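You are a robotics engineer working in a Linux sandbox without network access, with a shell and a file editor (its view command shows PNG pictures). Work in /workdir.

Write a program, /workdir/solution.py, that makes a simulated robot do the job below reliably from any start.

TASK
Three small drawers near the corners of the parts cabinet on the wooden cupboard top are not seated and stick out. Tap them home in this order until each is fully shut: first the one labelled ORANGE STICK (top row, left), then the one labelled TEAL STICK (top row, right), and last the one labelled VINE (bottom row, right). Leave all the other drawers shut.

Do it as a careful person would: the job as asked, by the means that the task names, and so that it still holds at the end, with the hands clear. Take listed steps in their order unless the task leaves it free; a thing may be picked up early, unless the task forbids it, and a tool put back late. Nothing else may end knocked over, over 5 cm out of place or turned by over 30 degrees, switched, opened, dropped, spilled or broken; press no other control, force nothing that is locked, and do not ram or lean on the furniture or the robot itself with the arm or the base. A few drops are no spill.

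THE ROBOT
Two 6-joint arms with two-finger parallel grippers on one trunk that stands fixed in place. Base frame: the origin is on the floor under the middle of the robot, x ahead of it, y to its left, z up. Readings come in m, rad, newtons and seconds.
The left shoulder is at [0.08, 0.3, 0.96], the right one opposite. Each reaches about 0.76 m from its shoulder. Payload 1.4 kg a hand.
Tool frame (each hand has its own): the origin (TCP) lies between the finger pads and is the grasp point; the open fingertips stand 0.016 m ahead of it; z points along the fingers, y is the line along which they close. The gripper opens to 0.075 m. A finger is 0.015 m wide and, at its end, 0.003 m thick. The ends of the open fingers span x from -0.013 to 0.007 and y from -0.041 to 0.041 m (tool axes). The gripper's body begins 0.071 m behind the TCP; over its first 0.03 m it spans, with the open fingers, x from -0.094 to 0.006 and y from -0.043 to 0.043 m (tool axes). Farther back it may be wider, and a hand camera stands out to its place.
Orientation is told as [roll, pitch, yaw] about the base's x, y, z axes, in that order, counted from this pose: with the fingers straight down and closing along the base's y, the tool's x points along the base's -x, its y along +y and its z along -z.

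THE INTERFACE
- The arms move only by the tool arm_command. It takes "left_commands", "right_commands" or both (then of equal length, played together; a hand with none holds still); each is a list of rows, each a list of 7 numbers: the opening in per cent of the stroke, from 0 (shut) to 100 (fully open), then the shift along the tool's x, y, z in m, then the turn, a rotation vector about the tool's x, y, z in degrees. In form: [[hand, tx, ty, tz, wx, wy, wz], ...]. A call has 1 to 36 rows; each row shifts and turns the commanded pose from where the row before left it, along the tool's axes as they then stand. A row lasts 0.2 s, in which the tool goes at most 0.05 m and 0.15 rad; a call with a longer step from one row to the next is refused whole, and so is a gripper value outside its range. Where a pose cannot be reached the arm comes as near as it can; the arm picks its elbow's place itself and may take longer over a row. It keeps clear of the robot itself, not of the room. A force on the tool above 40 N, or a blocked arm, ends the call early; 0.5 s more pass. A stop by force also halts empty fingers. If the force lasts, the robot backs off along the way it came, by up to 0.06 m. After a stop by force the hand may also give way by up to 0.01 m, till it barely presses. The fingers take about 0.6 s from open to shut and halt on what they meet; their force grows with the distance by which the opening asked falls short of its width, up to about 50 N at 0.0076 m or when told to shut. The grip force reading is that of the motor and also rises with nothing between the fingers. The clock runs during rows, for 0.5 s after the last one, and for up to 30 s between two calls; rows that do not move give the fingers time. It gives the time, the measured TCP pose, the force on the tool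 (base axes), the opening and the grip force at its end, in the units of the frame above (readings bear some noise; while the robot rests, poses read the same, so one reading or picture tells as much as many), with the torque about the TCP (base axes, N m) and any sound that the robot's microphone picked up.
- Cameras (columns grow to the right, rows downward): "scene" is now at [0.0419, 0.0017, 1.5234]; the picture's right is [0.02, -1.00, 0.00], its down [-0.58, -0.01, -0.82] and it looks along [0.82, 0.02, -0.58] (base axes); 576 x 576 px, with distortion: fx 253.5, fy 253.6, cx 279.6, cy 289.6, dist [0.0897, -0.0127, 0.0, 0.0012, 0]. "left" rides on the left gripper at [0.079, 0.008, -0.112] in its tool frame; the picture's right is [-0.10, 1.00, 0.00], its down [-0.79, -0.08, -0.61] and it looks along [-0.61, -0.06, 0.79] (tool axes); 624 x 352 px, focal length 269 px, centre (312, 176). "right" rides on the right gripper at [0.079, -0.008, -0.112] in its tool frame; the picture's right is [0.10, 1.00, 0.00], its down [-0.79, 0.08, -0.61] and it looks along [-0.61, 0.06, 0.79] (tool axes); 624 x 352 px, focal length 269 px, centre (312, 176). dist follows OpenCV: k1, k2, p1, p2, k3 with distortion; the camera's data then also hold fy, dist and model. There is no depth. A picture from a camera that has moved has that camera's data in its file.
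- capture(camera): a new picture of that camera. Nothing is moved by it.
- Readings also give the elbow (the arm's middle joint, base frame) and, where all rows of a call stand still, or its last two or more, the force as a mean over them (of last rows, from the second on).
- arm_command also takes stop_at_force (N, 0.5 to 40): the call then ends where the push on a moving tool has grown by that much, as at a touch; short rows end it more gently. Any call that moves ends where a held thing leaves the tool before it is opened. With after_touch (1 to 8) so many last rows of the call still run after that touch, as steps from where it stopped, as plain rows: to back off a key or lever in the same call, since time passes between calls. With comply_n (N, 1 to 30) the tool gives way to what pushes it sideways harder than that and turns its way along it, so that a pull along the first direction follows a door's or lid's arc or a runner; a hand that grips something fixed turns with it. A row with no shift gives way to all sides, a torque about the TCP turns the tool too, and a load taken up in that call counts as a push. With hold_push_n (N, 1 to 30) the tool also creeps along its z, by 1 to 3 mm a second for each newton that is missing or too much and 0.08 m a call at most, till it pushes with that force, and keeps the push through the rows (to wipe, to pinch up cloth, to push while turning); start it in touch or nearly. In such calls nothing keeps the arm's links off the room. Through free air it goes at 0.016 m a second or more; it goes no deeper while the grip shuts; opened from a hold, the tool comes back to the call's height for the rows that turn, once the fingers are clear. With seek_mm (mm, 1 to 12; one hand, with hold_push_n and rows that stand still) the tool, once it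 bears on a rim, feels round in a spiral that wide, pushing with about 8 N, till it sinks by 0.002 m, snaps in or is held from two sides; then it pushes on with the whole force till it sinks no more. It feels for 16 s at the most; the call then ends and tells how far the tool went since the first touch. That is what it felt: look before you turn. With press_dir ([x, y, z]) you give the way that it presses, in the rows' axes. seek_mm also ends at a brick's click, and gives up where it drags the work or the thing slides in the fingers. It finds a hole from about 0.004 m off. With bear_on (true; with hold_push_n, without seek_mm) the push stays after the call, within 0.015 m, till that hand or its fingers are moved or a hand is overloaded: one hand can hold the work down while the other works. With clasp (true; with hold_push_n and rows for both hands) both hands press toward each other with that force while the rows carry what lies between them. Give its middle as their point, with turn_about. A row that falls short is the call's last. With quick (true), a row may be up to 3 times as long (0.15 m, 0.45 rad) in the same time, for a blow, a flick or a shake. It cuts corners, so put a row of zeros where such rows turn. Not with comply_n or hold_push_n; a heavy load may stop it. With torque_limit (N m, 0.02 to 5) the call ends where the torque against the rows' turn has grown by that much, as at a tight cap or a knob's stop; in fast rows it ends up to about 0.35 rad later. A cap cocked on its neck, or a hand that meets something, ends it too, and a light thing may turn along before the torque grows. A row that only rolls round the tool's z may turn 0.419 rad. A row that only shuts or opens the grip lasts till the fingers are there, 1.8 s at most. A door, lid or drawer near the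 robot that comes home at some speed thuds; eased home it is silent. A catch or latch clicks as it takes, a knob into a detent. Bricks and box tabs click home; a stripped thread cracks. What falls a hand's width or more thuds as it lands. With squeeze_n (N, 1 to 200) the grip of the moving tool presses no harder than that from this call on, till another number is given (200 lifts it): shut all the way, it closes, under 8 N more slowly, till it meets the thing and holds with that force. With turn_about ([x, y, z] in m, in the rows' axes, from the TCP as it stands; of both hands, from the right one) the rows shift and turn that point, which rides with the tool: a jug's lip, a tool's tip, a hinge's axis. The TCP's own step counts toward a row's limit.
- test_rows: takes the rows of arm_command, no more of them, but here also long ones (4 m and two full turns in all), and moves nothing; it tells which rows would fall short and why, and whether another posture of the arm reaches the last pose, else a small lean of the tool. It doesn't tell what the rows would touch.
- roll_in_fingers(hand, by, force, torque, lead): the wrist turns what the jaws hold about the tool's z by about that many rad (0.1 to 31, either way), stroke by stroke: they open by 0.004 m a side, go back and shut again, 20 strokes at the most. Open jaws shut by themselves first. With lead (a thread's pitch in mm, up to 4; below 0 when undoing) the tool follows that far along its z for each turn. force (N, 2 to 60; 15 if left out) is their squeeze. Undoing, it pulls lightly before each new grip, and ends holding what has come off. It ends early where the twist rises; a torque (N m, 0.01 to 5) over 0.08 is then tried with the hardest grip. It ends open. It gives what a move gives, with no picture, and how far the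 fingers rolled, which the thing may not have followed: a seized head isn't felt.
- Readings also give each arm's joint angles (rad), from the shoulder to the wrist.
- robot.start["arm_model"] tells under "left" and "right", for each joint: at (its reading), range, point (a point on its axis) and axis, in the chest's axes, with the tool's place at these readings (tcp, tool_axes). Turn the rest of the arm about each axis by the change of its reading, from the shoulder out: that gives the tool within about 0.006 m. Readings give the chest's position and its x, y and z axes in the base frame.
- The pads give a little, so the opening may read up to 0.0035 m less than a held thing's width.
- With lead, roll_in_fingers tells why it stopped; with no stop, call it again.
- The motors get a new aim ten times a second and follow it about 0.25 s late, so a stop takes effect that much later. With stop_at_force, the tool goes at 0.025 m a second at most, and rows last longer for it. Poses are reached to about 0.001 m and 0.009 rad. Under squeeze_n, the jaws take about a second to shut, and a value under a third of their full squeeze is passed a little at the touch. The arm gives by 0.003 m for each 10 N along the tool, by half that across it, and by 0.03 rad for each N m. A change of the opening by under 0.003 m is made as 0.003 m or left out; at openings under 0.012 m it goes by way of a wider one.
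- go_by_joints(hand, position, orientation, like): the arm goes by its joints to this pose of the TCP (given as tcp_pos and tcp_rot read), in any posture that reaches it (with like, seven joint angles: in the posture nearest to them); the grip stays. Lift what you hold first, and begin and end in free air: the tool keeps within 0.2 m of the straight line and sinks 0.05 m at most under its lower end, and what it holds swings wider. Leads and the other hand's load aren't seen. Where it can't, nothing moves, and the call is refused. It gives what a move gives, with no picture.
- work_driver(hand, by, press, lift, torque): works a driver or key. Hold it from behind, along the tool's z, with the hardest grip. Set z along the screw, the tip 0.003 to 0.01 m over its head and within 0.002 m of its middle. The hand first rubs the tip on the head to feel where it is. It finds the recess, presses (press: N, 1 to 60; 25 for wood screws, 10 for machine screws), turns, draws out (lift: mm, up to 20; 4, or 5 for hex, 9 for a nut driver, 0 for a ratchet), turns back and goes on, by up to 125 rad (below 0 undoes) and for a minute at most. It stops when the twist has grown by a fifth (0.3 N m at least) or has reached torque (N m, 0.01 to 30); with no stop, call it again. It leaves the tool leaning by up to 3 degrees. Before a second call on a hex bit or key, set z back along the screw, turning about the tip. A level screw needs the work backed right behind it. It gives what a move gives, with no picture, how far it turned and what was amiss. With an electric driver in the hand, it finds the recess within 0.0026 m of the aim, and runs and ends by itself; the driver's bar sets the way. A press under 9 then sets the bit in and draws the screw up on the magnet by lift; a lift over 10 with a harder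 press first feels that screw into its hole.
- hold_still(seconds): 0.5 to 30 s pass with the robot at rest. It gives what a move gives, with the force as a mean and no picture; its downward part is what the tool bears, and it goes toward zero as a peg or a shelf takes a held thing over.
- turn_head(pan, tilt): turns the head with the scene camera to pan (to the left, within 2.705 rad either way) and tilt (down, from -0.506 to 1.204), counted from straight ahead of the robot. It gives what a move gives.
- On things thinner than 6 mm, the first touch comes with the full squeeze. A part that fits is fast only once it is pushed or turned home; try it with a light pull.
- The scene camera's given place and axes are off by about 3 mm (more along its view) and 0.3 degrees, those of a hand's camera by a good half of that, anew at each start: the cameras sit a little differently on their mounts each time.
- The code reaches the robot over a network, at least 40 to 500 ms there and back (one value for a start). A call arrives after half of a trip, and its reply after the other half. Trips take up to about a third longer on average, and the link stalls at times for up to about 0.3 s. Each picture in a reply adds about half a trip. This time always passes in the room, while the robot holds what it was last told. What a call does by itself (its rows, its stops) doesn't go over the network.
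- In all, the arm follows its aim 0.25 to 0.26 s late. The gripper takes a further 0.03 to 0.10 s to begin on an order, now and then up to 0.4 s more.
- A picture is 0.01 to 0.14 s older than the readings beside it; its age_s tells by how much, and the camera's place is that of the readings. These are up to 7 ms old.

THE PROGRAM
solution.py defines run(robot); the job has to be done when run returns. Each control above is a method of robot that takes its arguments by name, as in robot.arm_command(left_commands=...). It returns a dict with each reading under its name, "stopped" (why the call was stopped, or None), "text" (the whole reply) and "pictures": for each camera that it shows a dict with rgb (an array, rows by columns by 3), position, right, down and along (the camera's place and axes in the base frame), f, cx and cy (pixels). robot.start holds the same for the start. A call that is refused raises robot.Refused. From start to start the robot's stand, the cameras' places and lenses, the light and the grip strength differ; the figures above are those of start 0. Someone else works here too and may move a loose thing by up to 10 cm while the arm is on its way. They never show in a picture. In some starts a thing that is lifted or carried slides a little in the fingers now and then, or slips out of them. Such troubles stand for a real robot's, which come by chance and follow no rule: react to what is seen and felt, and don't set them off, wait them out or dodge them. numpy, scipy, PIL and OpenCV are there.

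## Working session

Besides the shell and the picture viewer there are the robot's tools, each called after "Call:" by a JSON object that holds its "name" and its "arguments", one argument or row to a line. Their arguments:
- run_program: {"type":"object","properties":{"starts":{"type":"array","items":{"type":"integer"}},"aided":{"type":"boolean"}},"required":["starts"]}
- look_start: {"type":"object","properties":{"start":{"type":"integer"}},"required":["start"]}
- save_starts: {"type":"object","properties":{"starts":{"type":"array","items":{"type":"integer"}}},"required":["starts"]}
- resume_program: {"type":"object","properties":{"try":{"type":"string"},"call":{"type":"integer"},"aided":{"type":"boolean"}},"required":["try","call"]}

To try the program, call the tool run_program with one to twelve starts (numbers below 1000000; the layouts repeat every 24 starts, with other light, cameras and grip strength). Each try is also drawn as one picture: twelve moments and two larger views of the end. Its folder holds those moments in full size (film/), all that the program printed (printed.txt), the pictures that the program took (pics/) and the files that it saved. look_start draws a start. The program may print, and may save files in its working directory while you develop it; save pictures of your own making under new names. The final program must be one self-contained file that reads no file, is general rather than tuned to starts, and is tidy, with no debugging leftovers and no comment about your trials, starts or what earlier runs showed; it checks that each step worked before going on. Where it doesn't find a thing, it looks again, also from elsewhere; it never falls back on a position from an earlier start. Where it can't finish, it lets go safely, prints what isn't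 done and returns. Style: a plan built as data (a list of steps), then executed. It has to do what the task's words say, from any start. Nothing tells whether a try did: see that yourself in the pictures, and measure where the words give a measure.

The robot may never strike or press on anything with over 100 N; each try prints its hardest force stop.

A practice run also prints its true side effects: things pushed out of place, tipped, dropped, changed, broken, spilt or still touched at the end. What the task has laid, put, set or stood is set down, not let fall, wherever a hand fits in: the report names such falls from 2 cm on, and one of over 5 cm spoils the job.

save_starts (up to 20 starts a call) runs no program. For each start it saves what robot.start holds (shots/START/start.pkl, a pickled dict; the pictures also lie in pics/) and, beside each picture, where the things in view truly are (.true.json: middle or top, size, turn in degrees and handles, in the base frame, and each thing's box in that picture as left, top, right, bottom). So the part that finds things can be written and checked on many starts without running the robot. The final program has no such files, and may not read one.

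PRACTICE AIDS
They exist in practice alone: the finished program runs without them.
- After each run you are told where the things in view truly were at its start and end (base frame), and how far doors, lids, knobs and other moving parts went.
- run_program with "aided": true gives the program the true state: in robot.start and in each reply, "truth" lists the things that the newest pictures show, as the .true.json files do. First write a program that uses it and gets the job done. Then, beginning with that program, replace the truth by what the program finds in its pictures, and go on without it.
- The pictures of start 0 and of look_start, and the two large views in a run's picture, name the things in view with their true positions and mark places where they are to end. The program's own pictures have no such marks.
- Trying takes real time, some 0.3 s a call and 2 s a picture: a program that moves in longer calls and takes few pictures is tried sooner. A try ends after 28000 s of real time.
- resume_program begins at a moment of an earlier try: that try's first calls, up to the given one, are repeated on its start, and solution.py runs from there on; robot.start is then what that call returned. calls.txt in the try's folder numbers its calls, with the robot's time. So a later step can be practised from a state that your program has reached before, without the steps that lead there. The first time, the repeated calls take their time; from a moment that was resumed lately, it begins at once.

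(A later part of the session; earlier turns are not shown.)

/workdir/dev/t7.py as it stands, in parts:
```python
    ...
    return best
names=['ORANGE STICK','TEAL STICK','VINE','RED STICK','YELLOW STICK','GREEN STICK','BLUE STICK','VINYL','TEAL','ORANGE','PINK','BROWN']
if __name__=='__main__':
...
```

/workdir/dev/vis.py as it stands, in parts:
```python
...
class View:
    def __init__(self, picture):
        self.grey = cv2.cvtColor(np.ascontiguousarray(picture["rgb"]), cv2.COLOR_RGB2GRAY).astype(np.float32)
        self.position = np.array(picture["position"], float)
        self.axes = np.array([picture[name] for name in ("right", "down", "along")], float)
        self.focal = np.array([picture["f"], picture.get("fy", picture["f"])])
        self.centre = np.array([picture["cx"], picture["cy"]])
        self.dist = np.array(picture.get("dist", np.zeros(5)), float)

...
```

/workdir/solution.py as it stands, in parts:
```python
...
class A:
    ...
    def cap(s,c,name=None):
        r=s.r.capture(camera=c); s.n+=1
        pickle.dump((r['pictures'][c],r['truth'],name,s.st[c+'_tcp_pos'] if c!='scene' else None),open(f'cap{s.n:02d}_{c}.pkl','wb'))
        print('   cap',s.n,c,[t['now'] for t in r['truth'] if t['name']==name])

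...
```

```bash
cd /workdir && cp solution.py dev/explore.py && cat > dev/src.py <<'E'
"""Taps the three unseated drawers of the parts cabinet home with the shut fingertips.

The head camera finds the cabinet's grid of fronts and sees which of them stick out. The hand's
own camera then finds the grid again, so that the aim does not rest on the arm's calibration,
reads the label, and after the tap measures whether the front lies flush with its neighbours.
"""
from dataclasses import dataclass

import cv2
import numpy as np
from PIL import Image, ImageDraw, ImageFont
from scipy.ndimage import map_coordinates
from scipy.optimize import least_squares
from scipy.spatial.transform import Rotation
import pickle  #dbg
np.set_printoptions(precision=1, suppress=True, linewidth=200)  #dbg

# The cabinet. Lengths are in metres; a cell is (row, column), counted from the top left.
ROWS, COLUMNS = 4, 6
TOP, BOTTOM = 0, ROWS - 1
CELLS = [(row, column) for row in range(ROWS) for column in range(COLUMNS)]
PITCH = np.array([0.1807, 0.099])
FRONT = PITCH - 0.007
TAP_HEIGHT = 0.024  # over a front's middle: between the handle and the upper edge

# The hand.
FINGERTIP = 0.016
LOOK_DISTANCE = 0.195  # of the fingertips from the shut fronts
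CLEARANCE = 0.075  # of the fingertips from a front, so that they stand off its handle
EASE_FROM, OVERTRAVEL = 0.012, 0.04
TAP_FORCES = (20, 29, 38)  # newtons; a firmer tap follows only if the one before was too light
TAP_TILT = {TOP: 2, BOTTOM: 20}  # degrees below level
LOOK_TILT = {TOP: 12, BOTTOM: 22}

# Places to look from: the head's (pan, tilt), and the hand's offset from a front
# (toward the cabinet's end, toward its middle row).
HEAD_VIEWS = [(0.0, 0.62), (0.0, 0.45), (0.25, 0.55), (-0.25, 0.55)]
HAND_VIEWS = [(0.055, 0.099), (0.03, 0.12), (0.075, 0.08)]

MIN_EDGES = 50
MIN_LABEL_MATCH = 0.65
FLUSH_SEEN, FLUSH_FELT, FLUSH_FROM_AFAR = 0.0015, 0.005, 0.01


@dataclass(frozen=True)
class Drawer:
    label: str
    row: int
    side: str


DRAWERS = ORANGE_STICK, TEAL_STICK, VINE = (
    Drawer("ORANGE STICK", TOP, "left"),
    Drawer("TEAL STICK", TOP, "right"),
    Drawer("VINE", BOTTOM, "right"),
)

PLAN = [
    ("survey",),
    ("rest", "left"),
    ("tap_home", ORANGE_STICK),
    ("rest", "left"),
    ("rest", "right"),
    ("tap_home", TEAL_STICK),
    ("tap_home", VINE),
    ("rest", "right"),
    ("inspect",),
]


class Failure(Exception):
    """A step could not be done."""


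# Seeing

class View:
    """A grey picture that can be sampled at points of the base frame."""

    def __init__(self, picture):
        self.grey = cv2.cvtColor(np.ascontiguousarray(picture["rgb"]), cv2.COLOR_RGB2GRAY).astype(np.float32)
        self.bright = np.percentile(self.grey, 80)
        self.position = np.array(picture["position"], float)
        self.axes = np.array([picture[name] for name in ("right", "down", "along")], float)
        self.focal = np.array([picture["f"], picture.get("fy", picture["f"])])
        self.centre = np.array([picture["cx"], picture["cy"]])
        self.dist = np.array(picture.get("dist", np.zeros(5)), float)

    def sample(self, points):
        """The grey values at these points, NaN where they lie outside the picture."""
        local = (points - self.position) @ self.axes.T
        depth = np.maximum(local[..., 2], 1e-3)
        x, y = local[..., 0] / depth, local[..., 1] / depth
        k1, k2, p1, p2, k3 = self.dist
        r2 = x * x + y * y
        radial = 1 + r2 * (k1 + r2 * (k2 + r2 * k3))
        u = self.centre[0] + self.focal[0] * (x * radial + 2 * p1 * x * y + p2 * (r2 + 2 * x * x))
        v = self.centre[1] + self.focal[1] * (y * radial + 2 * p2 * x * y + p1 * (r2 + 2 * y * y))
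        grey = map_coordinates(self.grey, [v - 0.5, u - 0.5], order=1, cval=np.nan)
        return np.where(r2 < 4, grey, np.nan)


@dataclass
class Cabinet:
    """The plane of the shut fronts: its middle, and as columns its axes right, down and inward."""
    middle: np.ndarray
    axes: np.ndarray

    def point(self, right, down, out=0.0):
        return self.middle + np.stack(np.broadcast_arrays(right, down, -out), axis=-1) @ self.axes.T

    def local(self, point):
        return (point - self.middle) @ self.axes

    def shifted(self, right, down, out=0.0):
        return Cabinet(self.point(right, down, out), self.axes)

    def turned(self, rotation_vector, pivot):
        turn = Rotation.from_rotvec(rotation_vector).as_matrix()
        return Cabinet(pivot + turn @ (self.middle - pivot), turn @ self.axes)


@dataclass
class Fit:
    cabinet: Cabinet
    support: int  # the number of edge points that agree with it
    proud: float  # how far the watched front stands out; NaN if its edges don't tell


def cell_middle(cell):
    """The middle of a front as (right, down) from the cabinet's middle."""
    return (np.array([cell[1], cell[0]]) - [(COLUMNS - 1) / 2, (ROWS - 1) / 2]) * PITCH


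def match_grid(view, guesses, slack, grain):
    """Slides each guess within its plane; gives the one whose grid best fits the dark grooves."""
    half = np.round(PITCH * [COLUMNS, ROWS] / 2 / grain).astype(int)
    lines = []
    for axis, count in enumerate((COLUMNS, ROWS)):
        along = np.arange(-half[axis], half[axis] + 1) * grain
        gaps = (np.arange(1, count) - count / 2) * PITCH[axis]
        lines.append(np.exp(-0.5 * ((along[:, None] - gaps) / 0.004) ** 2).sum(axis=1))
    pattern = np.maximum(lines[0][None, :], lines[1][:, None]).astype(np.float32)
    right, down = np.meshgrid(*(np.arange(-n, n + 1) * grain for n in half + round(slack / grain)))
    brush = np.ones((2 * round(0.012 / grain) + 1,) * 2, np.uint8)
    matches = []
    for guess in guesses:
        flat = np.nan_to_num(view.sample(guess.point(right, down))).astype(np.float32)
        filled = cv2.morphologyEx(flat, cv2.MORPH_CLOSE, brush)
        grooves = (filled - flat) / (filled + 30)
        _, score, _, (i, j) = cv2.minMaxLoc(cv2.matchTemplate(grooves, pattern, cv2.TM_CCOEFF_NORMED))
        at = (j + half[1], i + half[0])
        matches.append((score, guess.shifted(right[at], down[at])))
    return max(matches, key=lambda match: match[0])[1]


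def edge_shift(view, cabinet, spot, axis, sign, reach):
    """How far beyond this spot a light front gives way to a dark groove; None if it doesn't."""
    across = np.arange(-reach - 0.004, reach + 0.0041, 0.0005)
    offsets = np.meshgrid(sign * across, np.linspace(-0.006, 0.006, 7))
    profile = view.sample(cabinet.point(spot[0] + offsets[axis], spot[1] + offsets[1 - axis])).mean(axis=0)
    light, dark = profile[:4].mean(), profile.min()
    if not (dark < 0.55 * light and light > 0.5 * view.bright):
        return None
    level = (light + dark) / 2
    k = int(np.argmax(profile < level))
    if k < 4:
        return None
    shift = np.interp(level, profile[[k, k - 1]], across[[k, k - 1]])
    return shift if abs(shift) <= reach else None


def front_edges(view, cabinet, cells, reach):
    """Points on the fronts' edges, a row each: cell, axis, sign, nominal place, line of sight."""
    found = []
    for cell in cells:
        for axis, sign in ((0, -1), (0, 1), (1, -1), (1, 1)):
            for station in np.linspace(-0.32, 0.32, 5):
                spot = cell_middle(cell)
                spot[axis] += sign * FRONT[axis] / 2
                spot[1 - axis] += station * FRONT[1 - axis]
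                shift = edge_shift(view, cabinet, spot, axis, sign, reach)
                if shift is not None:
                    nominal = spot[axis]
                    spot[axis] += sign * shift
                    found.append((*cell, axis, sign, nominal, *(cabinet.point(*spot) - view.position)))
    return np.array(found).reshape(-1, 8)


def fit_edges(view, guess, cells, reach, watched=None):
    """Fits the cabinet's pose, its grooves' width and the watched front's depth to the edges."""
    edges = front_edges(view, guess, cells, reach)
    if len(edges) < MIN_EDGES / 2:
        return Fit(guess, 0, np.nan)
    axis, sign, nominal, rays = edges[:, 2].astype(int), edges[:, 3], edges[:, 4], edges[:, 5:]
    own = np.array([tuple(cell) == watched for cell in edges[:, :2]])

    def placed(unknowns):
        return guess.turned(unknowns[3:6], guess.middle).shifted(*unknowns[:3])

    def misfit(unknowns):
        cabinet, widening, proud = placed(unknowns), unknowns[6:8], unknowns[8]
        eye, way = cabinet.local(view.position), rays @ cabinet.axes
        hits = eye + way * ((-proud * own - eye[2]) / way[:, 2])[:, None]
        errors = hits[np.arange(len(hits)), axis] - nominal - sign * widening[axis]
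        return np.r_[errors, 0.02 * unknowns[3:6], 0.01 * proud]

    best = least_squares(misfit, np.zeros(9), loss="cauchy", f_scale=0.0007, x_scale=0.01)
    agrees = np.abs(best.fun[:len(edges)]) < 0.001
    # Only the side edge that is turned away from the camera shows a front's depth truly.
    turned_away = own & (axis == 0) & (sign * (nominal - guess.local(view.position)[0]) > 0)
    proud = best.x[8] if (agrees & turned_away).sum() >= 3 else np.nan
    return Fit(placed(best.x), int(agrees.sum()), proud)


def refine(view, guess, cells):
    for reach in (0.008, 0.006, 0.006, 0.004):
        fit = fit_edges(view, guess, cells, reach)
        guess = fit.cabinet
    return fit


def locate(view, guesses, slack, grain, cells):
    """The cabinet as this picture shows it, or None. The grid repeats, so it is tried a row off too."""
    rough = refine(view, match_grid(view, guesses, slack, grain), cells)
    fits = [rough] + [refine(view, rough.cabinet.shifted(0, way * PITCH[1]), cells) for way in (-1, 1)]
    best = max(fits, key=lambda fit: fit.support)
    LOG.append(f"sup{[f.support for f in fits]}")  #dbg
    return best.cabinet if best.support >= MIN_EDGES else None


def locate_from_afar(view):
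    facing = np.array([[0.0, 0, 1], [-1, 0, 0], [0, -1, 0]])
    guesses = [Cabinet(np.array([ahead, 0, 1.1]), Rotation.from_euler("z", yaw, degrees=True).as_matrix() @ facing)
               for yaw in range(-8, 9, 4) for ahead in np.arange(0.5, 0.85, 0.012)]
    return locate(view, guesses, 0.35, 0.004, CELLS)


def locate_from_near(view, guess, cell):
    """Allows for the arm's readings being some degrees off, about a point near its elbow."""
    pivot = guess.point(*cell_middle(cell), 0.45)
    leans = np.radians(np.arange(-6, 7, 3))
    guesses = [guess.turned([roll, pitch, 0], pivot).shifted(0, 0, out)
               for roll in leans for pitch in leans for out in np.arange(-0.032, 0.033, 0.008)]
    return locate(view, guesses, 0.036, 0.003, neighbours(cell))


def neighbours(cell):
    return [other for other in CELLS if abs(other[1] - cell[1]) <= 2 and other != cell]


def sticks_out(view, cabinet, cell):
    """Seen from above: how far the dark inside of a drawer reaches out to the rim of its front."""
    right, down = cell_middle(cell)
    outs = np.arange(0, 0.16, 0.001)
    across = right + np.linspace(-0.3, 0.3, 25) * FRONT[0]
    rim = np.percentile(view.sample(cabinet.point(across, down - FRONT[1] / 2, outs[:, None])), 30, axis=1)
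    row = view.sample(cabinet.point(np.linspace(-0.5, 0.5, 60), down + np.linspace(-0.04, 0.04, 9)[:, None]))
    return outs[np.argmax(rim > 0.55 * np.nanpercentile(row, 70))]


def strokes(picture):
    return cv2.GaussianBlur(picture, (0, 0), 1) - cv2.GaussianBlur(picture, (0, 0), sigmaX=6, sigmaY=1)


def word_match(label, word, grain):
    """The best correlation of the word, printed in any likely size, with a part of the label."""
    sheet = Image.new("L", (80 * len(word), 100))
    ImageDraw.Draw(sheet).text((10, 10), word, fill=255, font=ImageFont.load_default(64), stroke_width=2)
    ink = np.array(sheet.crop(sheet.getbbox()), np.float32)
    scores = []
    for height in np.arange(0.007, 0.0151, 0.001) / grain:
        for stretch in np.arange(0.8, 1.25, 0.03):
            size = round(height * stretch * ink.shape[1] / ink.shape[0]), round(height)
            pattern = strokes(-np.pad(cv2.resize(ink, size, interpolation=cv2.INTER_AREA), ((2, 2), (4, 4))))
            scores.append(cv2.matchTemplate(label, pattern, cv2.TM_CCOEFF_NORMED).max())
    return max(scores)


def label_match(view, cabinet, cell, out, text):
    """How well the upper half of a front shows every word of the text, up to 1."""
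    grain = 0.0005
    right, down = np.meshgrid(np.arange(-0.065, 0.065, grain), np.arange(-0.04, 0, grain))
    flat = view.sample(cabinet.shifted(*cell_middle(cell), out).point(right, down))
    label = strokes(np.nan_to_num(flat).astype(np.float32))
    return min(word_match(label, word, grain) for word in text.split())


# Moving

class Hand:
    """One arm, moved by its fingertips, with the fingers shut."""

    def __init__(self, robot, side):
        self.robot, self.side = robot, side
        self.outward = -1 if side == "left" else 1
        self.read(robot.start)
        lean = Rotation.from_euler("y", -30, degrees=True).as_matrix()
        self.rest_pose = self.tip + [0, 0, 0.11], lean @ np.diag([-1.0, 1, -1])

    def read(self, reply):
        self.axes = Rotation.from_euler("xyz", reply[f"{self.side}_tcp_rot"]).as_matrix() @ np.diag([-1.0, 1, -1])
        self.tip = np.array(reply[f"{self.side}_tcp_pos"]) + FINGERTIP * self.axes[:, 2]

    def pointing(self, cabinet, tilt):
        """Tool axes that point at the cabinet, with the camera on the outer side, clear of the handles."""
        along = np.array([0, np.sin(np.radians(tilt)), np.cos(np.radians(tilt))])
        camera = np.array([self.outward, 0, 0])
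        return cabinet.axes @ np.column_stack([camera, np.cross(along, camera), along])

    def follow(self, waypoints, **options):
        """Goes through (tip, axes, longest step) waypoints; tells whether something stopped the hand."""
        tip, axes, rows = self.tip, self.axes, []
        for goal, goal_axes, stride in waypoints:
            shift = goal - tip - FINGERTIP * (goal_axes[:, 2] - axes[:, 2])
            turn = Rotation.from_matrix(axes.T @ goal_axes).as_rotvec()
            count = int(max(np.linalg.norm(shift) / stride, np.linalg.norm(turn) / 0.12)) + 1
            for _ in range(count):
                rows.append(np.r_[0, axes.T @ shift / count, np.degrees(turn / count)].tolist())
                axes = axes @ Rotation.from_rotvec(turn / count).as_matrix()
            tip = goal
        for first in range(0, len(rows), 36):
            reply = self.robot.arm_command(**{f"{self.side}_commands": rows[first:first + 36]}, **options)
            self.read(reply)
            self.last = reply  #dbg
            if reply["stopped"]:
                return True
        return False

    def go(self, tip, axes):
        """A move through free air that has to arrive."""
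        for _ in range(3):
            if self.follow([(tip, axes, 0.025)]):
                raise Failure(f"the {self.side} hand was stopped on its way")
            skew = Rotation.from_matrix(self.axes.T @ axes).magnitude()
            LOG.append(f"go{np.linalg.norm(self.tip - tip) * 1000:.0f}/{np.degrees(skew):.1f}")  #dbg
            if np.linalg.norm(self.tip - tip) < 0.02 and skew < 0.08:
                return
        raise Failure(f"the {self.side} hand cannot reach its place")

    def back_off(self, cabinet, distance):
        """Draws straight back to this distance, rising a little so that the arm doesn't sag onto a handle."""
        way = distance + cabinet.local(self.tip)[2]
        if way > 0.02:
            here = Cabinet(self.tip, cabinet.axes)
            self.follow([(here.point(0, -0.008, 0.02), self.axes, 0.005), (here.point(0, -0.015, way), self.axes, 0.02)])

    def look(self):
        self.robot.hold_still(seconds=0.5)
        self.pic = self.robot.capture(camera=self.side)["pictures"][self.side]  #dbg
        return View(self.pic)  #dbg
        return View(self.robot.capture(camera=self.side)["pictures"][self.side])


# The job

class Job:
    def __init__(self, robot):
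        self.robot = robot
        self.hands = {side: Hand(robot, side) for side in ("left", "right")}
        self.cabinet = None
        self.out = {}  # how far each cell's drawer sticks out
        self.shut = {}  # the cell of each drawer that is home

    def head_views(self, first):
        yield View(first["pictures"]["scene"])
        for pan, tilt in HEAD_VIEWS:
            self.robot.turn_head(pan=pan, tilt=tilt)
            yield View(self.robot.capture(camera="scene")["pictures"]["scene"])

    def survey(self, reply=None):
        """Finds the cabinet with the head camera and measures how far its drawers stick out."""
        for view in self.head_views(reply or self.robot.start):
            cabinet = locate_from_afar(view)
            if cabinet is not None:
                self.cabinet = cabinet
                self.out = {cell: sticks_out(view, cabinet, cell) for cell in CELLS if cell[0] in (TOP, BOTTOM)}
                LOG.append(f"out{ {c: int(o * 1000) for c, o in self.out.items() if o > .003} }")  #dbg
                return
        raise Failure("the cabinet is not to be seen")

    def sightings(self, hand, cabinet, cell):
        """Looks at a front from one place after another; yields each view that shows the cabinet."""
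        right, down = cell_middle(cell)
        distance = max(LOOK_DISTANCE, self.out[cell] + CLEARANCE + 0.04)
        for aside, toward_middle in HAND_VIEWS:
            axes = hand.pointing(cabinet, LOOK_TILT[cell[0]])
            aim = cabinet.point(right + hand.outward * aside, down - np.sign(down) * toward_middle)
            hand.go(aim - axes[:, 2] * distance / (axes[:, 2] @ cabinet.axes[:, 2]), axes)
            view = hand.look()
            seen = locate_from_near(view, cabinet, cell)
            keep(hand, cabinet, seen, cell, self.out[cell])  #dbg
            if seen is not None:
                cabinet = seen
                yield view, cabinet

    def find(self, hand, drawer):
        """Reads the labels in the drawer's corner, beginning with the front that sticks out most."""
        corner = [cell for cell in self.out if cell[0] == drawer.row and cell_middle(cell)[0] * hand.outward > 0]
        for cell in sorted(corner, key=self.out.get, reverse=True):
            for view, cabinet in self.sightings(hand, self.cabinet, cell):
                LOG.append(f"label{label_match(view, cabinet, cell, self.out[cell], drawer.label):.2f} off{1000 * (cabinet.point(*cell_middle(cell)) - self.cabinet.point(*cell_middle(cell)))}")  #dbg
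                if label_match(view, cabinet, cell, self.out[cell], drawer.label) > MIN_LABEL_MATCH:
                    return cabinet, cell
        raise Failure(f"no drawer labelled {drawer.label} is to be seen")

    def tap(self, hand, cabinet, cell, force):
        """Slides the drawer in and eases it against its stop; gives how far out the fingertips ended."""
        right, down = cell_middle(cell) - [0, TAP_HEIGHT]
        start = self.out[cell] + CLEARANCE
        hand.go(cabinet.point(right, down, start), hand.pointing(cabinet, TAP_TILT[cell[0]]))
        closer = refine(hand.look(), cabinet, neighbours(cell))
        keep(hand, cabinet, closer.cabinet, cell, self.out[cell])  #dbg
        LOG.append(f"closer{closer.support}{1000 * (closer.cabinet.point(right, down) - cabinet.point(right, down))}")  #dbg
        if closer.support >= MIN_EDGES:
            cabinet = closer.cabinet
        axes = hand.pointing(cabinet, TAP_TILT[cell[0]])
        way = [(start - 0.02, 0.02), (EASE_FROM, 0.03), (-OVERTRAVEL, 0.002)]
        stopped = hand.follow([(cabinet.point(right, down, out), axes, stride) for out, stride in way], stop_at_force=force)  #dbg
        LOG.append(f"TAP{force} {stopped} tip{1000 * (cabinet.local(hand.tip) - [right, down, 0])} rot{np.degrees(Rotation.from_matrix(hand.axes @ axes.T).as_rotvec())} {'thud' * ('thud' in hand.last['text'])}")  #dbg
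        at = refine(hand.look(), cabinet, neighbours(cell)); keep(hand, cabinet, at.cabinet, cell, 0)  #dbg
        LOG.append(f"at{at.support}{1000 * (at.cabinet.local(hand.tip) - [right, down, 0])}")  #dbg
        #rel hand.follow([(cabinet.point(right, down, out), axes, stride) for out, stride in way], stop_at_force=force)
        felt = -cabinet.local(hand.tip)[2]
        hand.back_off(cabinet, felt + CLEARANCE)
        return felt

    def is_flush(self, hand, cabinet, cell):
        for view, seen in self.sightings(hand, cabinet, cell):
            proud = fit_edges(view, seen, neighbours(cell) + [cell], 0.006, watched=cell).proud
            LOG.append(f"proud{proud * 1000:.1f}")  #dbg
            if not np.isnan(proud):
                return proud < FLUSH_SEEN
        return False

    def tap_home(self, drawer):
        hand = self.hands[drawer.side]
        cabinet, cell = self.find(hand, drawer)
        for force in TAP_FORCES:
            felt = self.tap(hand, cabinet, cell, force)
            self.out[cell] = max(felt, 0)
            if self.is_flush(hand, cabinet, cell):
                break
        else:
            if felt > FLUSH_FELT:
                raise Failure(f"{drawer.label} sticks {felt * 1000:.0f} mm short of home")
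        self.shut[drawer] = cell

    def rest(self, side):
        hand = self.hands[side]
        if self.cabinet is not None:
            hand.back_off(self.cabinet, LOOK_DISTANCE - 0.03)
        hand.go(*hand.rest_pose)

    def inspect(self):
        """With the hands clear, sees that all three are still home, and taps again any that is not."""
        self.survey(self.robot.capture(camera="scene"))
        for drawer in DRAWERS:
            if self.out[self.shut[drawer]] > FLUSH_FROM_AFAR:
                del self.shut[drawer]
                self.tap_home(drawer)
                self.rest(drawer.side)

    def give_up(self, reason):
        for side in self.hands:
            try:
                self.rest(side)
            except (Failure, self.robot.Refused) as trouble:
                print(f"The {side} hand is not back at rest: {trouble}.")
        left = [drawer.label for drawer in DRAWERS if drawer not in self.shut]
        print(f"Stopped: {reason}. Not done: {', '.join(left) or 'the last check'}.")


LOG = []  #dbg
KEPT = []  #dbg
def keep(hand, guess, seen, cell, out):  #dbg
    KEPT.append((hand.pic, (guess.middle, guess.axes), seen and (seen.middle, seen.axes), cell, out))  #dbg
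    pickle.dump(KEPT, open("kept.pkl", "wb"))  #dbg
def run(robot):
    job = Job(robot)
    try:
        for action, *arguments in PLAN:
            getattr(job, action)(*arguments)
            if action != "rest": print(*LOG); LOG.clear()  #dbg
    except (Failure, robot.Refused) as reason:
        print(*LOG)  #dbg
        job.give_up(reason)
    else:
        print("All three drawers are home.")
E
cat > dev/build.py <<'E'
import sys,re
src=open('/workdir/dev/src.py').read().split('\n')
if sys.argv[1]=='final':
    src=[l.replace('#rel ','') for l in src if not l.endswith('#dbg')]
open('/workdir/solution.py','w').write('\n'.join(src))
E
python dev/build.py dev && cat > dev/t9.py <<'E'
import sys,pickle,glob,time,json; sys.path.insert(0,'dev')
from src import *
for st in map(int,sys.argv[1:]):
    s=pickle.load(open(f'shots/{st}/start.pkl','rb')); v=View(s['pictures']['scene'])
    tr={t['name']:t for t in json.load(open(glob.glob(f'shots/{st}/pics/*scene.true.json')[0]))['things']}
    t=time.time(); c=locate_from_afar(v)
    if c is None: print(st,'NONE',LOG); LOG.clear(); continue
    out={k:int(1000*sticks_out(v,c,k)) for k in CELLS if k[0] in (0,3)}
    T=[(0,1),(0,4),(3,4)]
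    print(st,*LOG,1000*(c.point(*cell_middle((0,4)))-[.6665,tr['teal stick drawer']['centre'][1],1.233]),[out[k] for k in T],max(o for k,o in out.items() if k not in T),[tr[n+' drawer']['now'] for n in ('orange stick','teal stick','vine')] if any(tr[n+' drawer']['now']!=.06 for n in ('orange stick','teal stick','vine')) else '','%.1fs'%(time.time()-t),flush=True); LOG.clear()
E
python dev/t9.py $(seq 0 19)
```

```text
0 sup[312, 239, 269] [-6.7 -2.1 -3.6] [52, 53, 51] 1  2.9s
1 sup[323, 248, 283] [-0.5  1.5 -5.1] [52, 52, 51] 1  2.9s
2 sup[297, 229, 261] [-6.6 -4.9 -4.6] [52, 52, 52] 1  3.0s
3 sup[287, 217, 242] [-1.1 -0.9  4.6] [53, 54, 51] 0  3.2s
4 sup[292, 221, 253] [-6.5 -4.9  1. ] [52, 51, 50] 1  3.1s
5 sup[313, 260, 272] [1.4 0.6 3.4] [53, 53, 50] 1  2.9s
6 sup[290, 224, 250] [-2.9 -0.9 -2.6] [51, 53, 51] 1  3.2s
7 sup[314, 237, 270] [ 4.7  2.1 -5.7] [52, 52, 52] 1  2.9s
8 sup[305, 235, 264] [-5.6  3.1 -1. ] [52, 51, 51] 1  3.0s
9 sup[306, 231, 267] [-3.8 -2.6  4.2] [51, 52, 51] 0  3.1s
10 sup[307, 233, 265] [-10.6  -4.2  -0.2] [52, 54, 51] 1  3.0s
11 sup[311, 238, 270] [-7.5 -4.5  3. ] [51, 51, 51] 1  3.1s
12 sup[304, 229, 264] [-4.5 -5.   8.3] [53, 53, 53] 1  3.1s
13 sup[309, 240, 272] [ 2.6  1.3 -2. ] [52, 52, 51] 1  3.1s
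14 sup[309, 238, 269] [ 2.6 -3.6 -3.7] [52, 52, 51] 1  3.1s
15 sup[304, 231, 265] [-0.  -0.2  2.2] [52, 52, 51] 2  3.2s
16 sup[309, 237, 266] [-5.8  0.8 -0.7] [52, 52, 51] 1  3.0s
17 sup[303, 230, 262] [-3.3 -2.   2.7] [52, 52, 50] 0  3.1s
18 sup[300, 233, 263] [-1.6 -5.9  2.1] [51, 52, 50] 1  3.1s
19 sup[297, 234, 263] [ 2.8 -2.6  0.4] [53, 53, 53] 0  3.1s
```

Call:
{"name": "run_program", "arguments": {
  "starts": [7]
}}

```text
start 7: the program ran to its end; ended at 100 s after 47 calls; force stops 0; side effects: none; picture: runs/006_start7/film.png
truly, at the start (base frame, m): orange stick drawer middle [0.666, 0.241, 1.224], slid to 0.06 (shut 0.0, open 0.15); teal stick drawer middle [0.666, -0.301, 1.224], slid to 0.06 (shut 0.0, open 0.15); vine drawer middle [0.666, -0.301, 0.927], slid to 0.06 (shut 0.0, open 0.15); tape drawer middle [0.533, -0.33, 0.755], slid to 0.0 (shut 0.0, open 0.27); toner drawer middle [0.533, 0.27, 0.755], slid to 0.0 (shut 0.0, open 0.27); ink cartridge middle [0.52, -0.51, 0.923], turned -90.0 degrees; charcoal stick middle [0.715, -0.296, 0.901], turned -91.0 degrees; stumps drawer middle [0.726, 0.241, 0.927], slid to 0.0 (shut 0.0, open 0.15); charcoal stick middle [0.747, -0.296, 0.901], turned -91.0 degrees; dip pens drawer middle [0.726, 0.422, 0.927], slid to 0.0 (shut 0.0, open 0.15); teal drawer middle [0.726, -0.301, 1.026], slid to 0.0 (shut 0.0, open 0.15); orange drawer middle [0.726, 0.241, 1.026], slid to 0.0 (shut 0.0, open 0.15)
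truly, at the end (base frame, m): orange stick drawer middle [0.726, 0.241, 1.224], slid to -0.0 (shut 0.0, open 0.15); teal stick drawer middle [0.726, -0.301, 1.224], slid to -0.0 (shut 0.0, open 0.15); vine drawer middle [0.726, -0.301, 0.927], slid to -0.0 (shut 0.0, open 0.15); ink cartridge middle [0.52, -0.51, 0.923], turned -90.0 degrees; tape drawer middle [0.533, -0.33, 0.755], slid to 0.0 (shut 0.0, open 0.27); toner drawer middle [0.533, 0.27, 0.755], slid to 0.0 (shut 0.0, open 0.27); teal drawer middle [0.726, -0.301, 1.026], slid to 0.0 (shut 0.0, open 0.15); orange drawer middle [0.726, 0.241, 1.026], slid to 0.0 (shut 0.0, open 0.15); pink drawer middle [0.726, -0.301, 1.125], slid to -0.0 (shut 0.0, open 0.15); stumps drawer middle [0.726, 0.241, 0.927], slid to 0.0 (shut 0.0, open 0.15)
truly, parts that move: orange stick drawer slides from 0 (shut) to 150 (open) mm: 60 at the start, -0 to 60 on the way, -0 at the end; teal stick drawer slides from 0 (shut) to 150 (open) mm: 60 at the start, -0 to 60 on the way, -0 at the end; vine drawer slides from 0 (shut) to 150 (open) mm: 60 at the start, -0 to 60 on the way, -0 at the end; tape drawer slides from 0 (shut) to 270 (open) mm: 0 at the start, 0 to 0 on the way, 0 at the end; toner drawer slides from 0 (shut) to 270 (open) mm: 0 at the start, 0 to 0 on the way, 0 at the end; stumps drawer slides from 0 (shut) to 150 (open) mm: 0 at the start, 0 to 0 on the way, 0 at the end; dip pens drawer slides from 0 (shut) to 150 (open) mm: 0 at the start, 0 to 0 on the way, 0 at the end; teal drawer slides from 0 (shut) to 150 (open) mm: 0 at the start, 0 to 0 on the way, 0 at the end
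sup[314, 237, 270] out{(0, 1): 52, (0, 4): 52, (3, 4): 52}
go2/0.2 go6/0.8 sup[123, 83, 94] label0.84 off[ 10.3   9.6 -23.3] go6/0.7 closer97[ -2.8 -10.8   1.9] TAP20 True tip[ 1.2 -5.9 -2.2] rot[0.2 1.3 0.9] thud at55[-0.6  0.6 -2. ] go7/1.1 sup[132, 114, 94] proud-0.0
go3/0.5 go1/0.3 go2/0.9 sup[105, 90, 69] label0.88 off[  0.1 -11.5  -6.5] go5/1.1 closer38[ -6.1 -65.3  -1.7] TAP20 True tip[-2.  -1.9 -3.4] rot[ 0.1  2.2 -1. ] thud at0[1470.8    0.6   -0.9] go4/1.0 sup[115, 120, 71] proudnan go5/0.7 sup[89, 55, 100] proud0.3
go1/0.7 sup[125, 98, 76] label0.88 off[-6.9 -4.4 -5.5] go7/1.0 closer100[ 2.1 -1.  -0.2] TAP20 True tip[-1.5  1.5 -0.1] rot[ 0.2  1.  -0.7] thud at25[ 1.7  5.1 -0.7] go5/0.9 sup[140, 109, 107] proud0.4
go8/1.4 sup[390, 291, 308] out{}
All three drawers are home.
```

```bash
cd /workdir && cat > dev/show.py <<'E'
import sys,pickle; sys.path.insert(0,'dev')
from src import *
K=pickle.load(open(sys.argv[1]+'/kept.pkl','rb'))
ims=[]
for i in (map(int,sys.argv[2:]) if sys.argv[2:] else range(len(K))):
    p,g,s,cell,out=K[i]; im=np.ascontiguousarray(p['rgb'][...,::-1]); v=View(p)
    if s:
        c=Cabinet(*s)
        for e in front_edges(v,c,CELLS,.004):
            l=v.axes@e[5:]; cv2.circle(im,(int(v.centre[0]+v.focal[0]*l[0]/l[2]),int(v.centre[1]+v.focal[1]*l[1]/l[2])),2,(0,0,255),-1)
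    cv2.putText(im,str(i),(5,20),0,.7,(0,255,0),2); ims.append(im)
while len(ims)%2: ims.append(ims[0]*0)
cv2.imwrite('pics/k.png',np.vstack([np.hstack(ims[i:i+2]) for i in range(0,len(ims),2)]))
E
python dev/show.py runs/006_start7 1 2 5 7 10 12
```

```text
(no output)
```

View /workdir/pics/k.png

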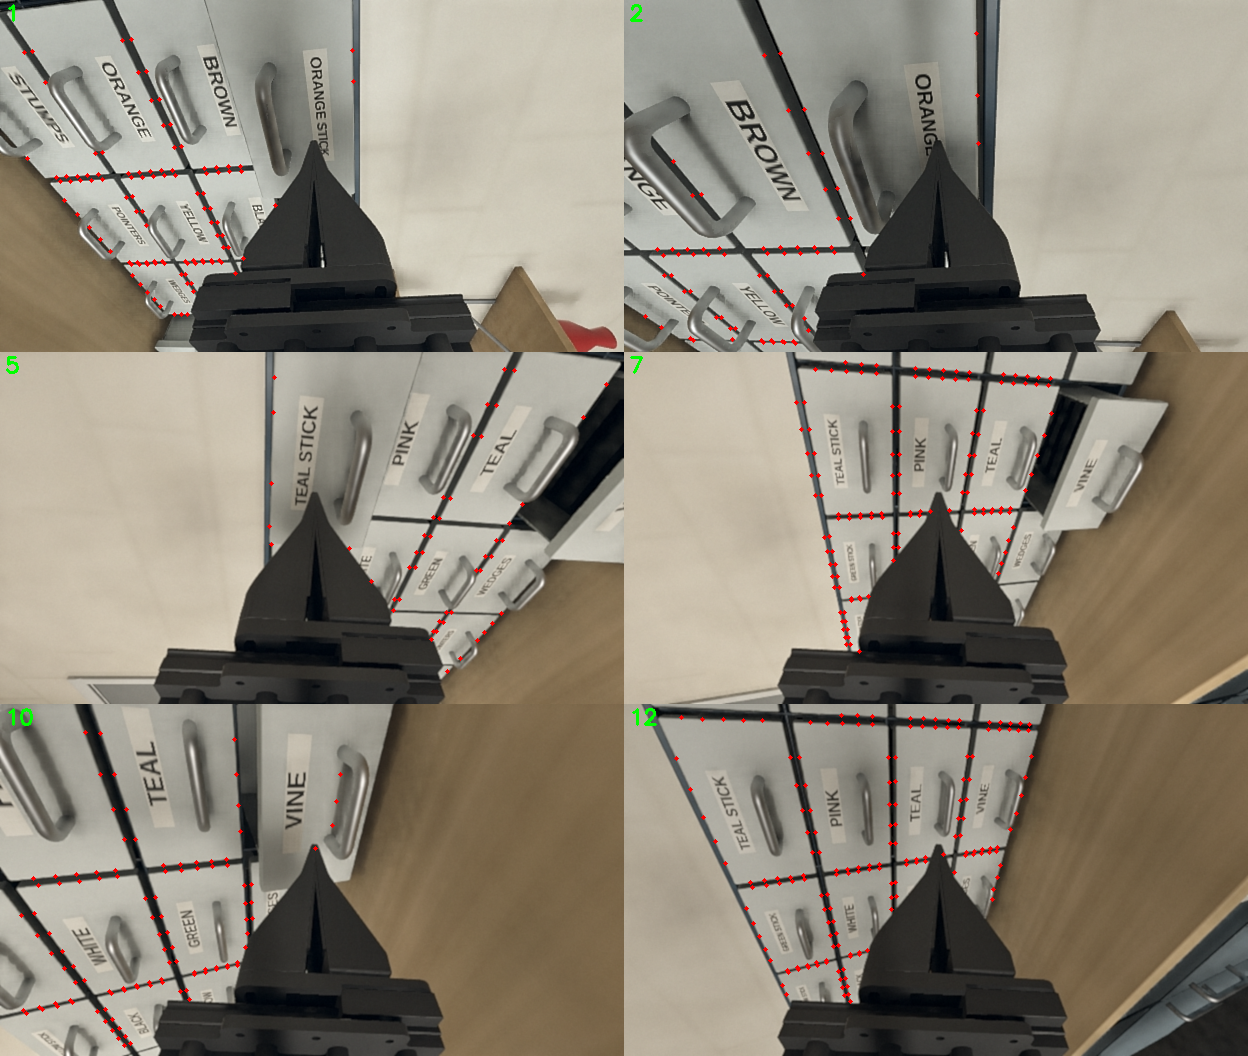

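```bash
cd /workdir && python - <<'E'
s=open('dev/src.py').read()
a=s.index('def refine('); b=s.index('def neighbours(')
s=s[:a]+'''def refine(view, guess, cells):
    """The cabinet fitted to the edges near the guess, or None if too few of them agree."""
    for reach in (0.008, 0.006, 0.006, 0.004):
        fit = fit_edges(view, guess, cells, reach)
        guess = fit.cabinet
    LOG.append(f"sup{fit.support}")  #dbg
    return fit.cabinet if fit.support >= MIN_EDGES else None


def search_from_afar(view):
    """The cabinet, anywhere in front of the robot; or None."""
    facing = Cabinet(np.array([0, 0, 1.1]), np.array([[0.0, 0, 1], [-1, 0, 0], [0, -1, 0]]))
    guesses = [facing.shifted(0, 0, -ahead).turned([0, 0, yaw], np.array([ahead, 0, 0]))
               for yaw in np.radians(np.arange(-8, 9, 4)) for ahead in np.arange(0.5, 0.85, 0.012)]
    return refine(view, match_grid(view, guesses, 0.35, 0.004), CELLS)


def search_from_near(view, guess, cell):
    """Yields the places where a hand's camera may be seeing the cabinet, the likeliest first.

    The arm's readings can be some degrees off, about a point near its elbow, and the rows look alike.
    """
    pivot = guess.point(*cell_middle(cell), 0.45)
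    leans = np.radians(np.arange(-6, 7, 3))
    guesses = [guess.turned([roll, pitch, 0], pivot).shifted(0, 0, out)
               for roll in leans for pitch in leans for out in np.arange(-0.032, 0.033, 0.008)]
    rough = match_grid(view, guesses, 0.036, 0.003)
    for rows_off in (0, -1, 1):
        cabinet = refine(view, rough.shifted(0, rows_off * PITCH[1]), neighbours(cell))
        if cabinet is not None:
            yield cabinet


def track(view, known, cell):
    """The cabinet, close to where the same hand saw it before; or None."""
    guesses = [known.shifted(0, 0, out) for out in np.arange(-0.012, 0.013, 0.003)]
    cabinet = refine(view, match_grid(view, guesses, 0.02, 0.002), neighbours(cell))
    front = cell_middle(cell)
    if cabinet is None or np.linalg.norm(cabinet.point(*front) - known.point(*front)) > 0.025:
        return None
    return cabinet


'''+s[b:]
s=s.replace('locate_from_afar(view)','search_from_afar(view)')
a=s.index('    def sightings('); b=s.index('    def tap_home(')
s=s[:a]+'''    def hand_views(self, hand, cabinet, cell):
        """Looks at a front from one place after another."""
        right, down = cell_middle(cell)
        distance = max(LOOK_DISTANCE, self.out[cell] + CLEARANCE + 0.04)
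        axes = hand.pointing(cabinet, LOOK_TILT[cell[0]])
        for aside, toward_middle in HAND_VIEWS:
            aim = cabinet.point(right + hand.outward * aside, down - np.sign(down) * toward_middle)
            hand.go(aim - axes[:, 2] * distance / (axes[:, 2] @ cabinet.axes[:, 2]), axes)
            yield hand.look()

    def find(self, hand, drawer):
        """Reads the labels in the drawer's corner, beginning with the front that sticks out most."""
        corner = [cell for cell in self.out if cell[0] == drawer.row and cell_middle(cell)[0] * hand.outward > 0]
        for cell in sorted(corner, key=self.out.get, reverse=True):
            for view in self.hand_views(hand, self.cabinet, cell):
                for cabinet in search_from_near(view, self.cabinet, cell):
                    keep(hand, self.cabinet, cabinet, cell, self.out[cell])  #dbg
                    LOG.append(f"label{label_match(view, cabinet, cell, self.out[cell], drawer.label):.2f} off{1000 * (cabinet.point(*cell_middle(cell)) - self.cabinet.point(*cell_middle(cell)))}")  #dbg
                    if label_match(view, cabinet, cell, self.out[cell], drawer.label) > MIN_LABEL_MATCH:
                        return cabinet, cell
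        raise Failure(f"no drawer labelled {drawer.label} is to be seen")

    def tap(self, hand, cabinet, cell, force):
        """Slides the drawer in and eases it against its stop; gives how far out the fingertips ended."""
        right, down = cell_middle(cell) - [0, TAP_HEIGHT]
        start = self.out[cell] + CLEARANCE
        hand.go(cabinet.point(right, down, start), hand.pointing(cabinet, TAP_TILT[cell[0]]))
        before = cabinet  #dbg
        cabinet = track(hand.look(), cabinet, cell) or cabinet
        keep(hand, before, cabinet, cell, self.out[cell])  #dbg
        LOG.append(f"closer{1000 * (cabinet.point(right, down) - before.point(right, down))}")  #dbg
        axes = hand.pointing(cabinet, TAP_TILT[cell[0]])
        way = [(start - 0.02, 0.02), (EASE_FROM, 0.03), (-OVERTRAVEL, 0.002)]
        hand.follow([(cabinet.point(right, down, out), axes, stride) for out, stride in way], stop_at_force=force)
        LOG.append(f"TAP{force}{'' if hand.last['stopped'] else ' NOSTOP'} tip{1000 * (cabinet.local(hand.tip) - [right, down, 0])} {'thud' * ('thud' in hand.last['text'])}")  #dbg
        felt = -cabinet.local(hand.tip)[2]
        hand.back_off(cabinet, felt + CLEARANCE)
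        return felt

    def is_flush(self, hand, cabinet, cell):
        for view in self.hand_views(hand, cabinet, cell):
            seen = track(view, cabinet, cell)
            keep(hand, cabinet, seen, cell, self.out[cell])  #dbg
            if seen is not None:
                proud = fit_edges(view, seen, neighbours(cell) + [cell], 0.006, watched=cell).proud
                LOG.append(f"proud{proud * 1000:.1f}")  #dbg
                if not np.isnan(proud):
                    return proud < FLUSH_SEEN
        return False

'''+s[b:]
s=s.replace('''            LOG.append(f"go{np.linalg.norm(self.tip - tip) * 1000:.0f}/{np.degrees(skew):.1f}")  #dbg''','''            if np.linalg.norm(self.tip - tip) > .011 or skew > .035: LOG.append(f"go{np.linalg.norm(self.tip - tip) * 1000:.0f}/{np.degrees(skew):.1f}")  #dbg''')
s=s.replace("return np.r_[errors, 0.02 * unknowns[3:6], 0.01 * proud]","return np.r_[errors, 0.02 * unknowns[:6], 0.01 * proud]")
s=s.replace("MIN_LABEL_MATCH = 0.65","MIN_LABEL_MATCH = 0.68")
open('dev/src.py','w').write(s)
E
python dev/build.py dev; sed -i 's/locate_from_afar/search_from_afar/' dev/t9.py; python dev/t9.py 0 1 2; cat > dev/t10.py <<'E'
import sys,pickle; sys.path.insert(0,'dev')
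from src import *
K=pickle.load(open('runs/006_start7/kept.pkl','rb'))
for i in (1,3,5,7,10,12):
    p,g,s,cell,out=K[i]; v=View(p); g=Cabinet(*g); c=track(v,g,cell)
    print(i,LOG,c and 1000*(c.point(*cell_middle(cell))-g.point(*cell_middle(cell))), c and fit_edges(v,c,neighbours(cell)+[cell],.006,watched=cell).proud); LOG.clear()
E
python dev/t10.py
```

```text
0 sup312 [-6.7 -2.1 -3.6] [52, 53, 51] 1  2.5s
1 sup323 [-0.5  1.5 -5.1] [52, 52, 51] 1  2.5s
2 sup297 [-6.6 -4.9 -4.6] [52, 52, 52] 1  2.6s
1 ['sup97'] [ -2.7 -10.8   1.9] nan
3 ['sup132'] [0.1 2.4 0.3] -2.225824733660929e-05
5 ['sup78'] [-2.   6.7  0.9] nan
7 ['sup115'] [-0.1  0.2  0.4] 0.0003926191015296029
10 ['sup100'] [ 2.2 -1.  -0.2] nan
12 ['sup140'] [ 0.5 -0.   0.3] 0.00035769980026861917
```

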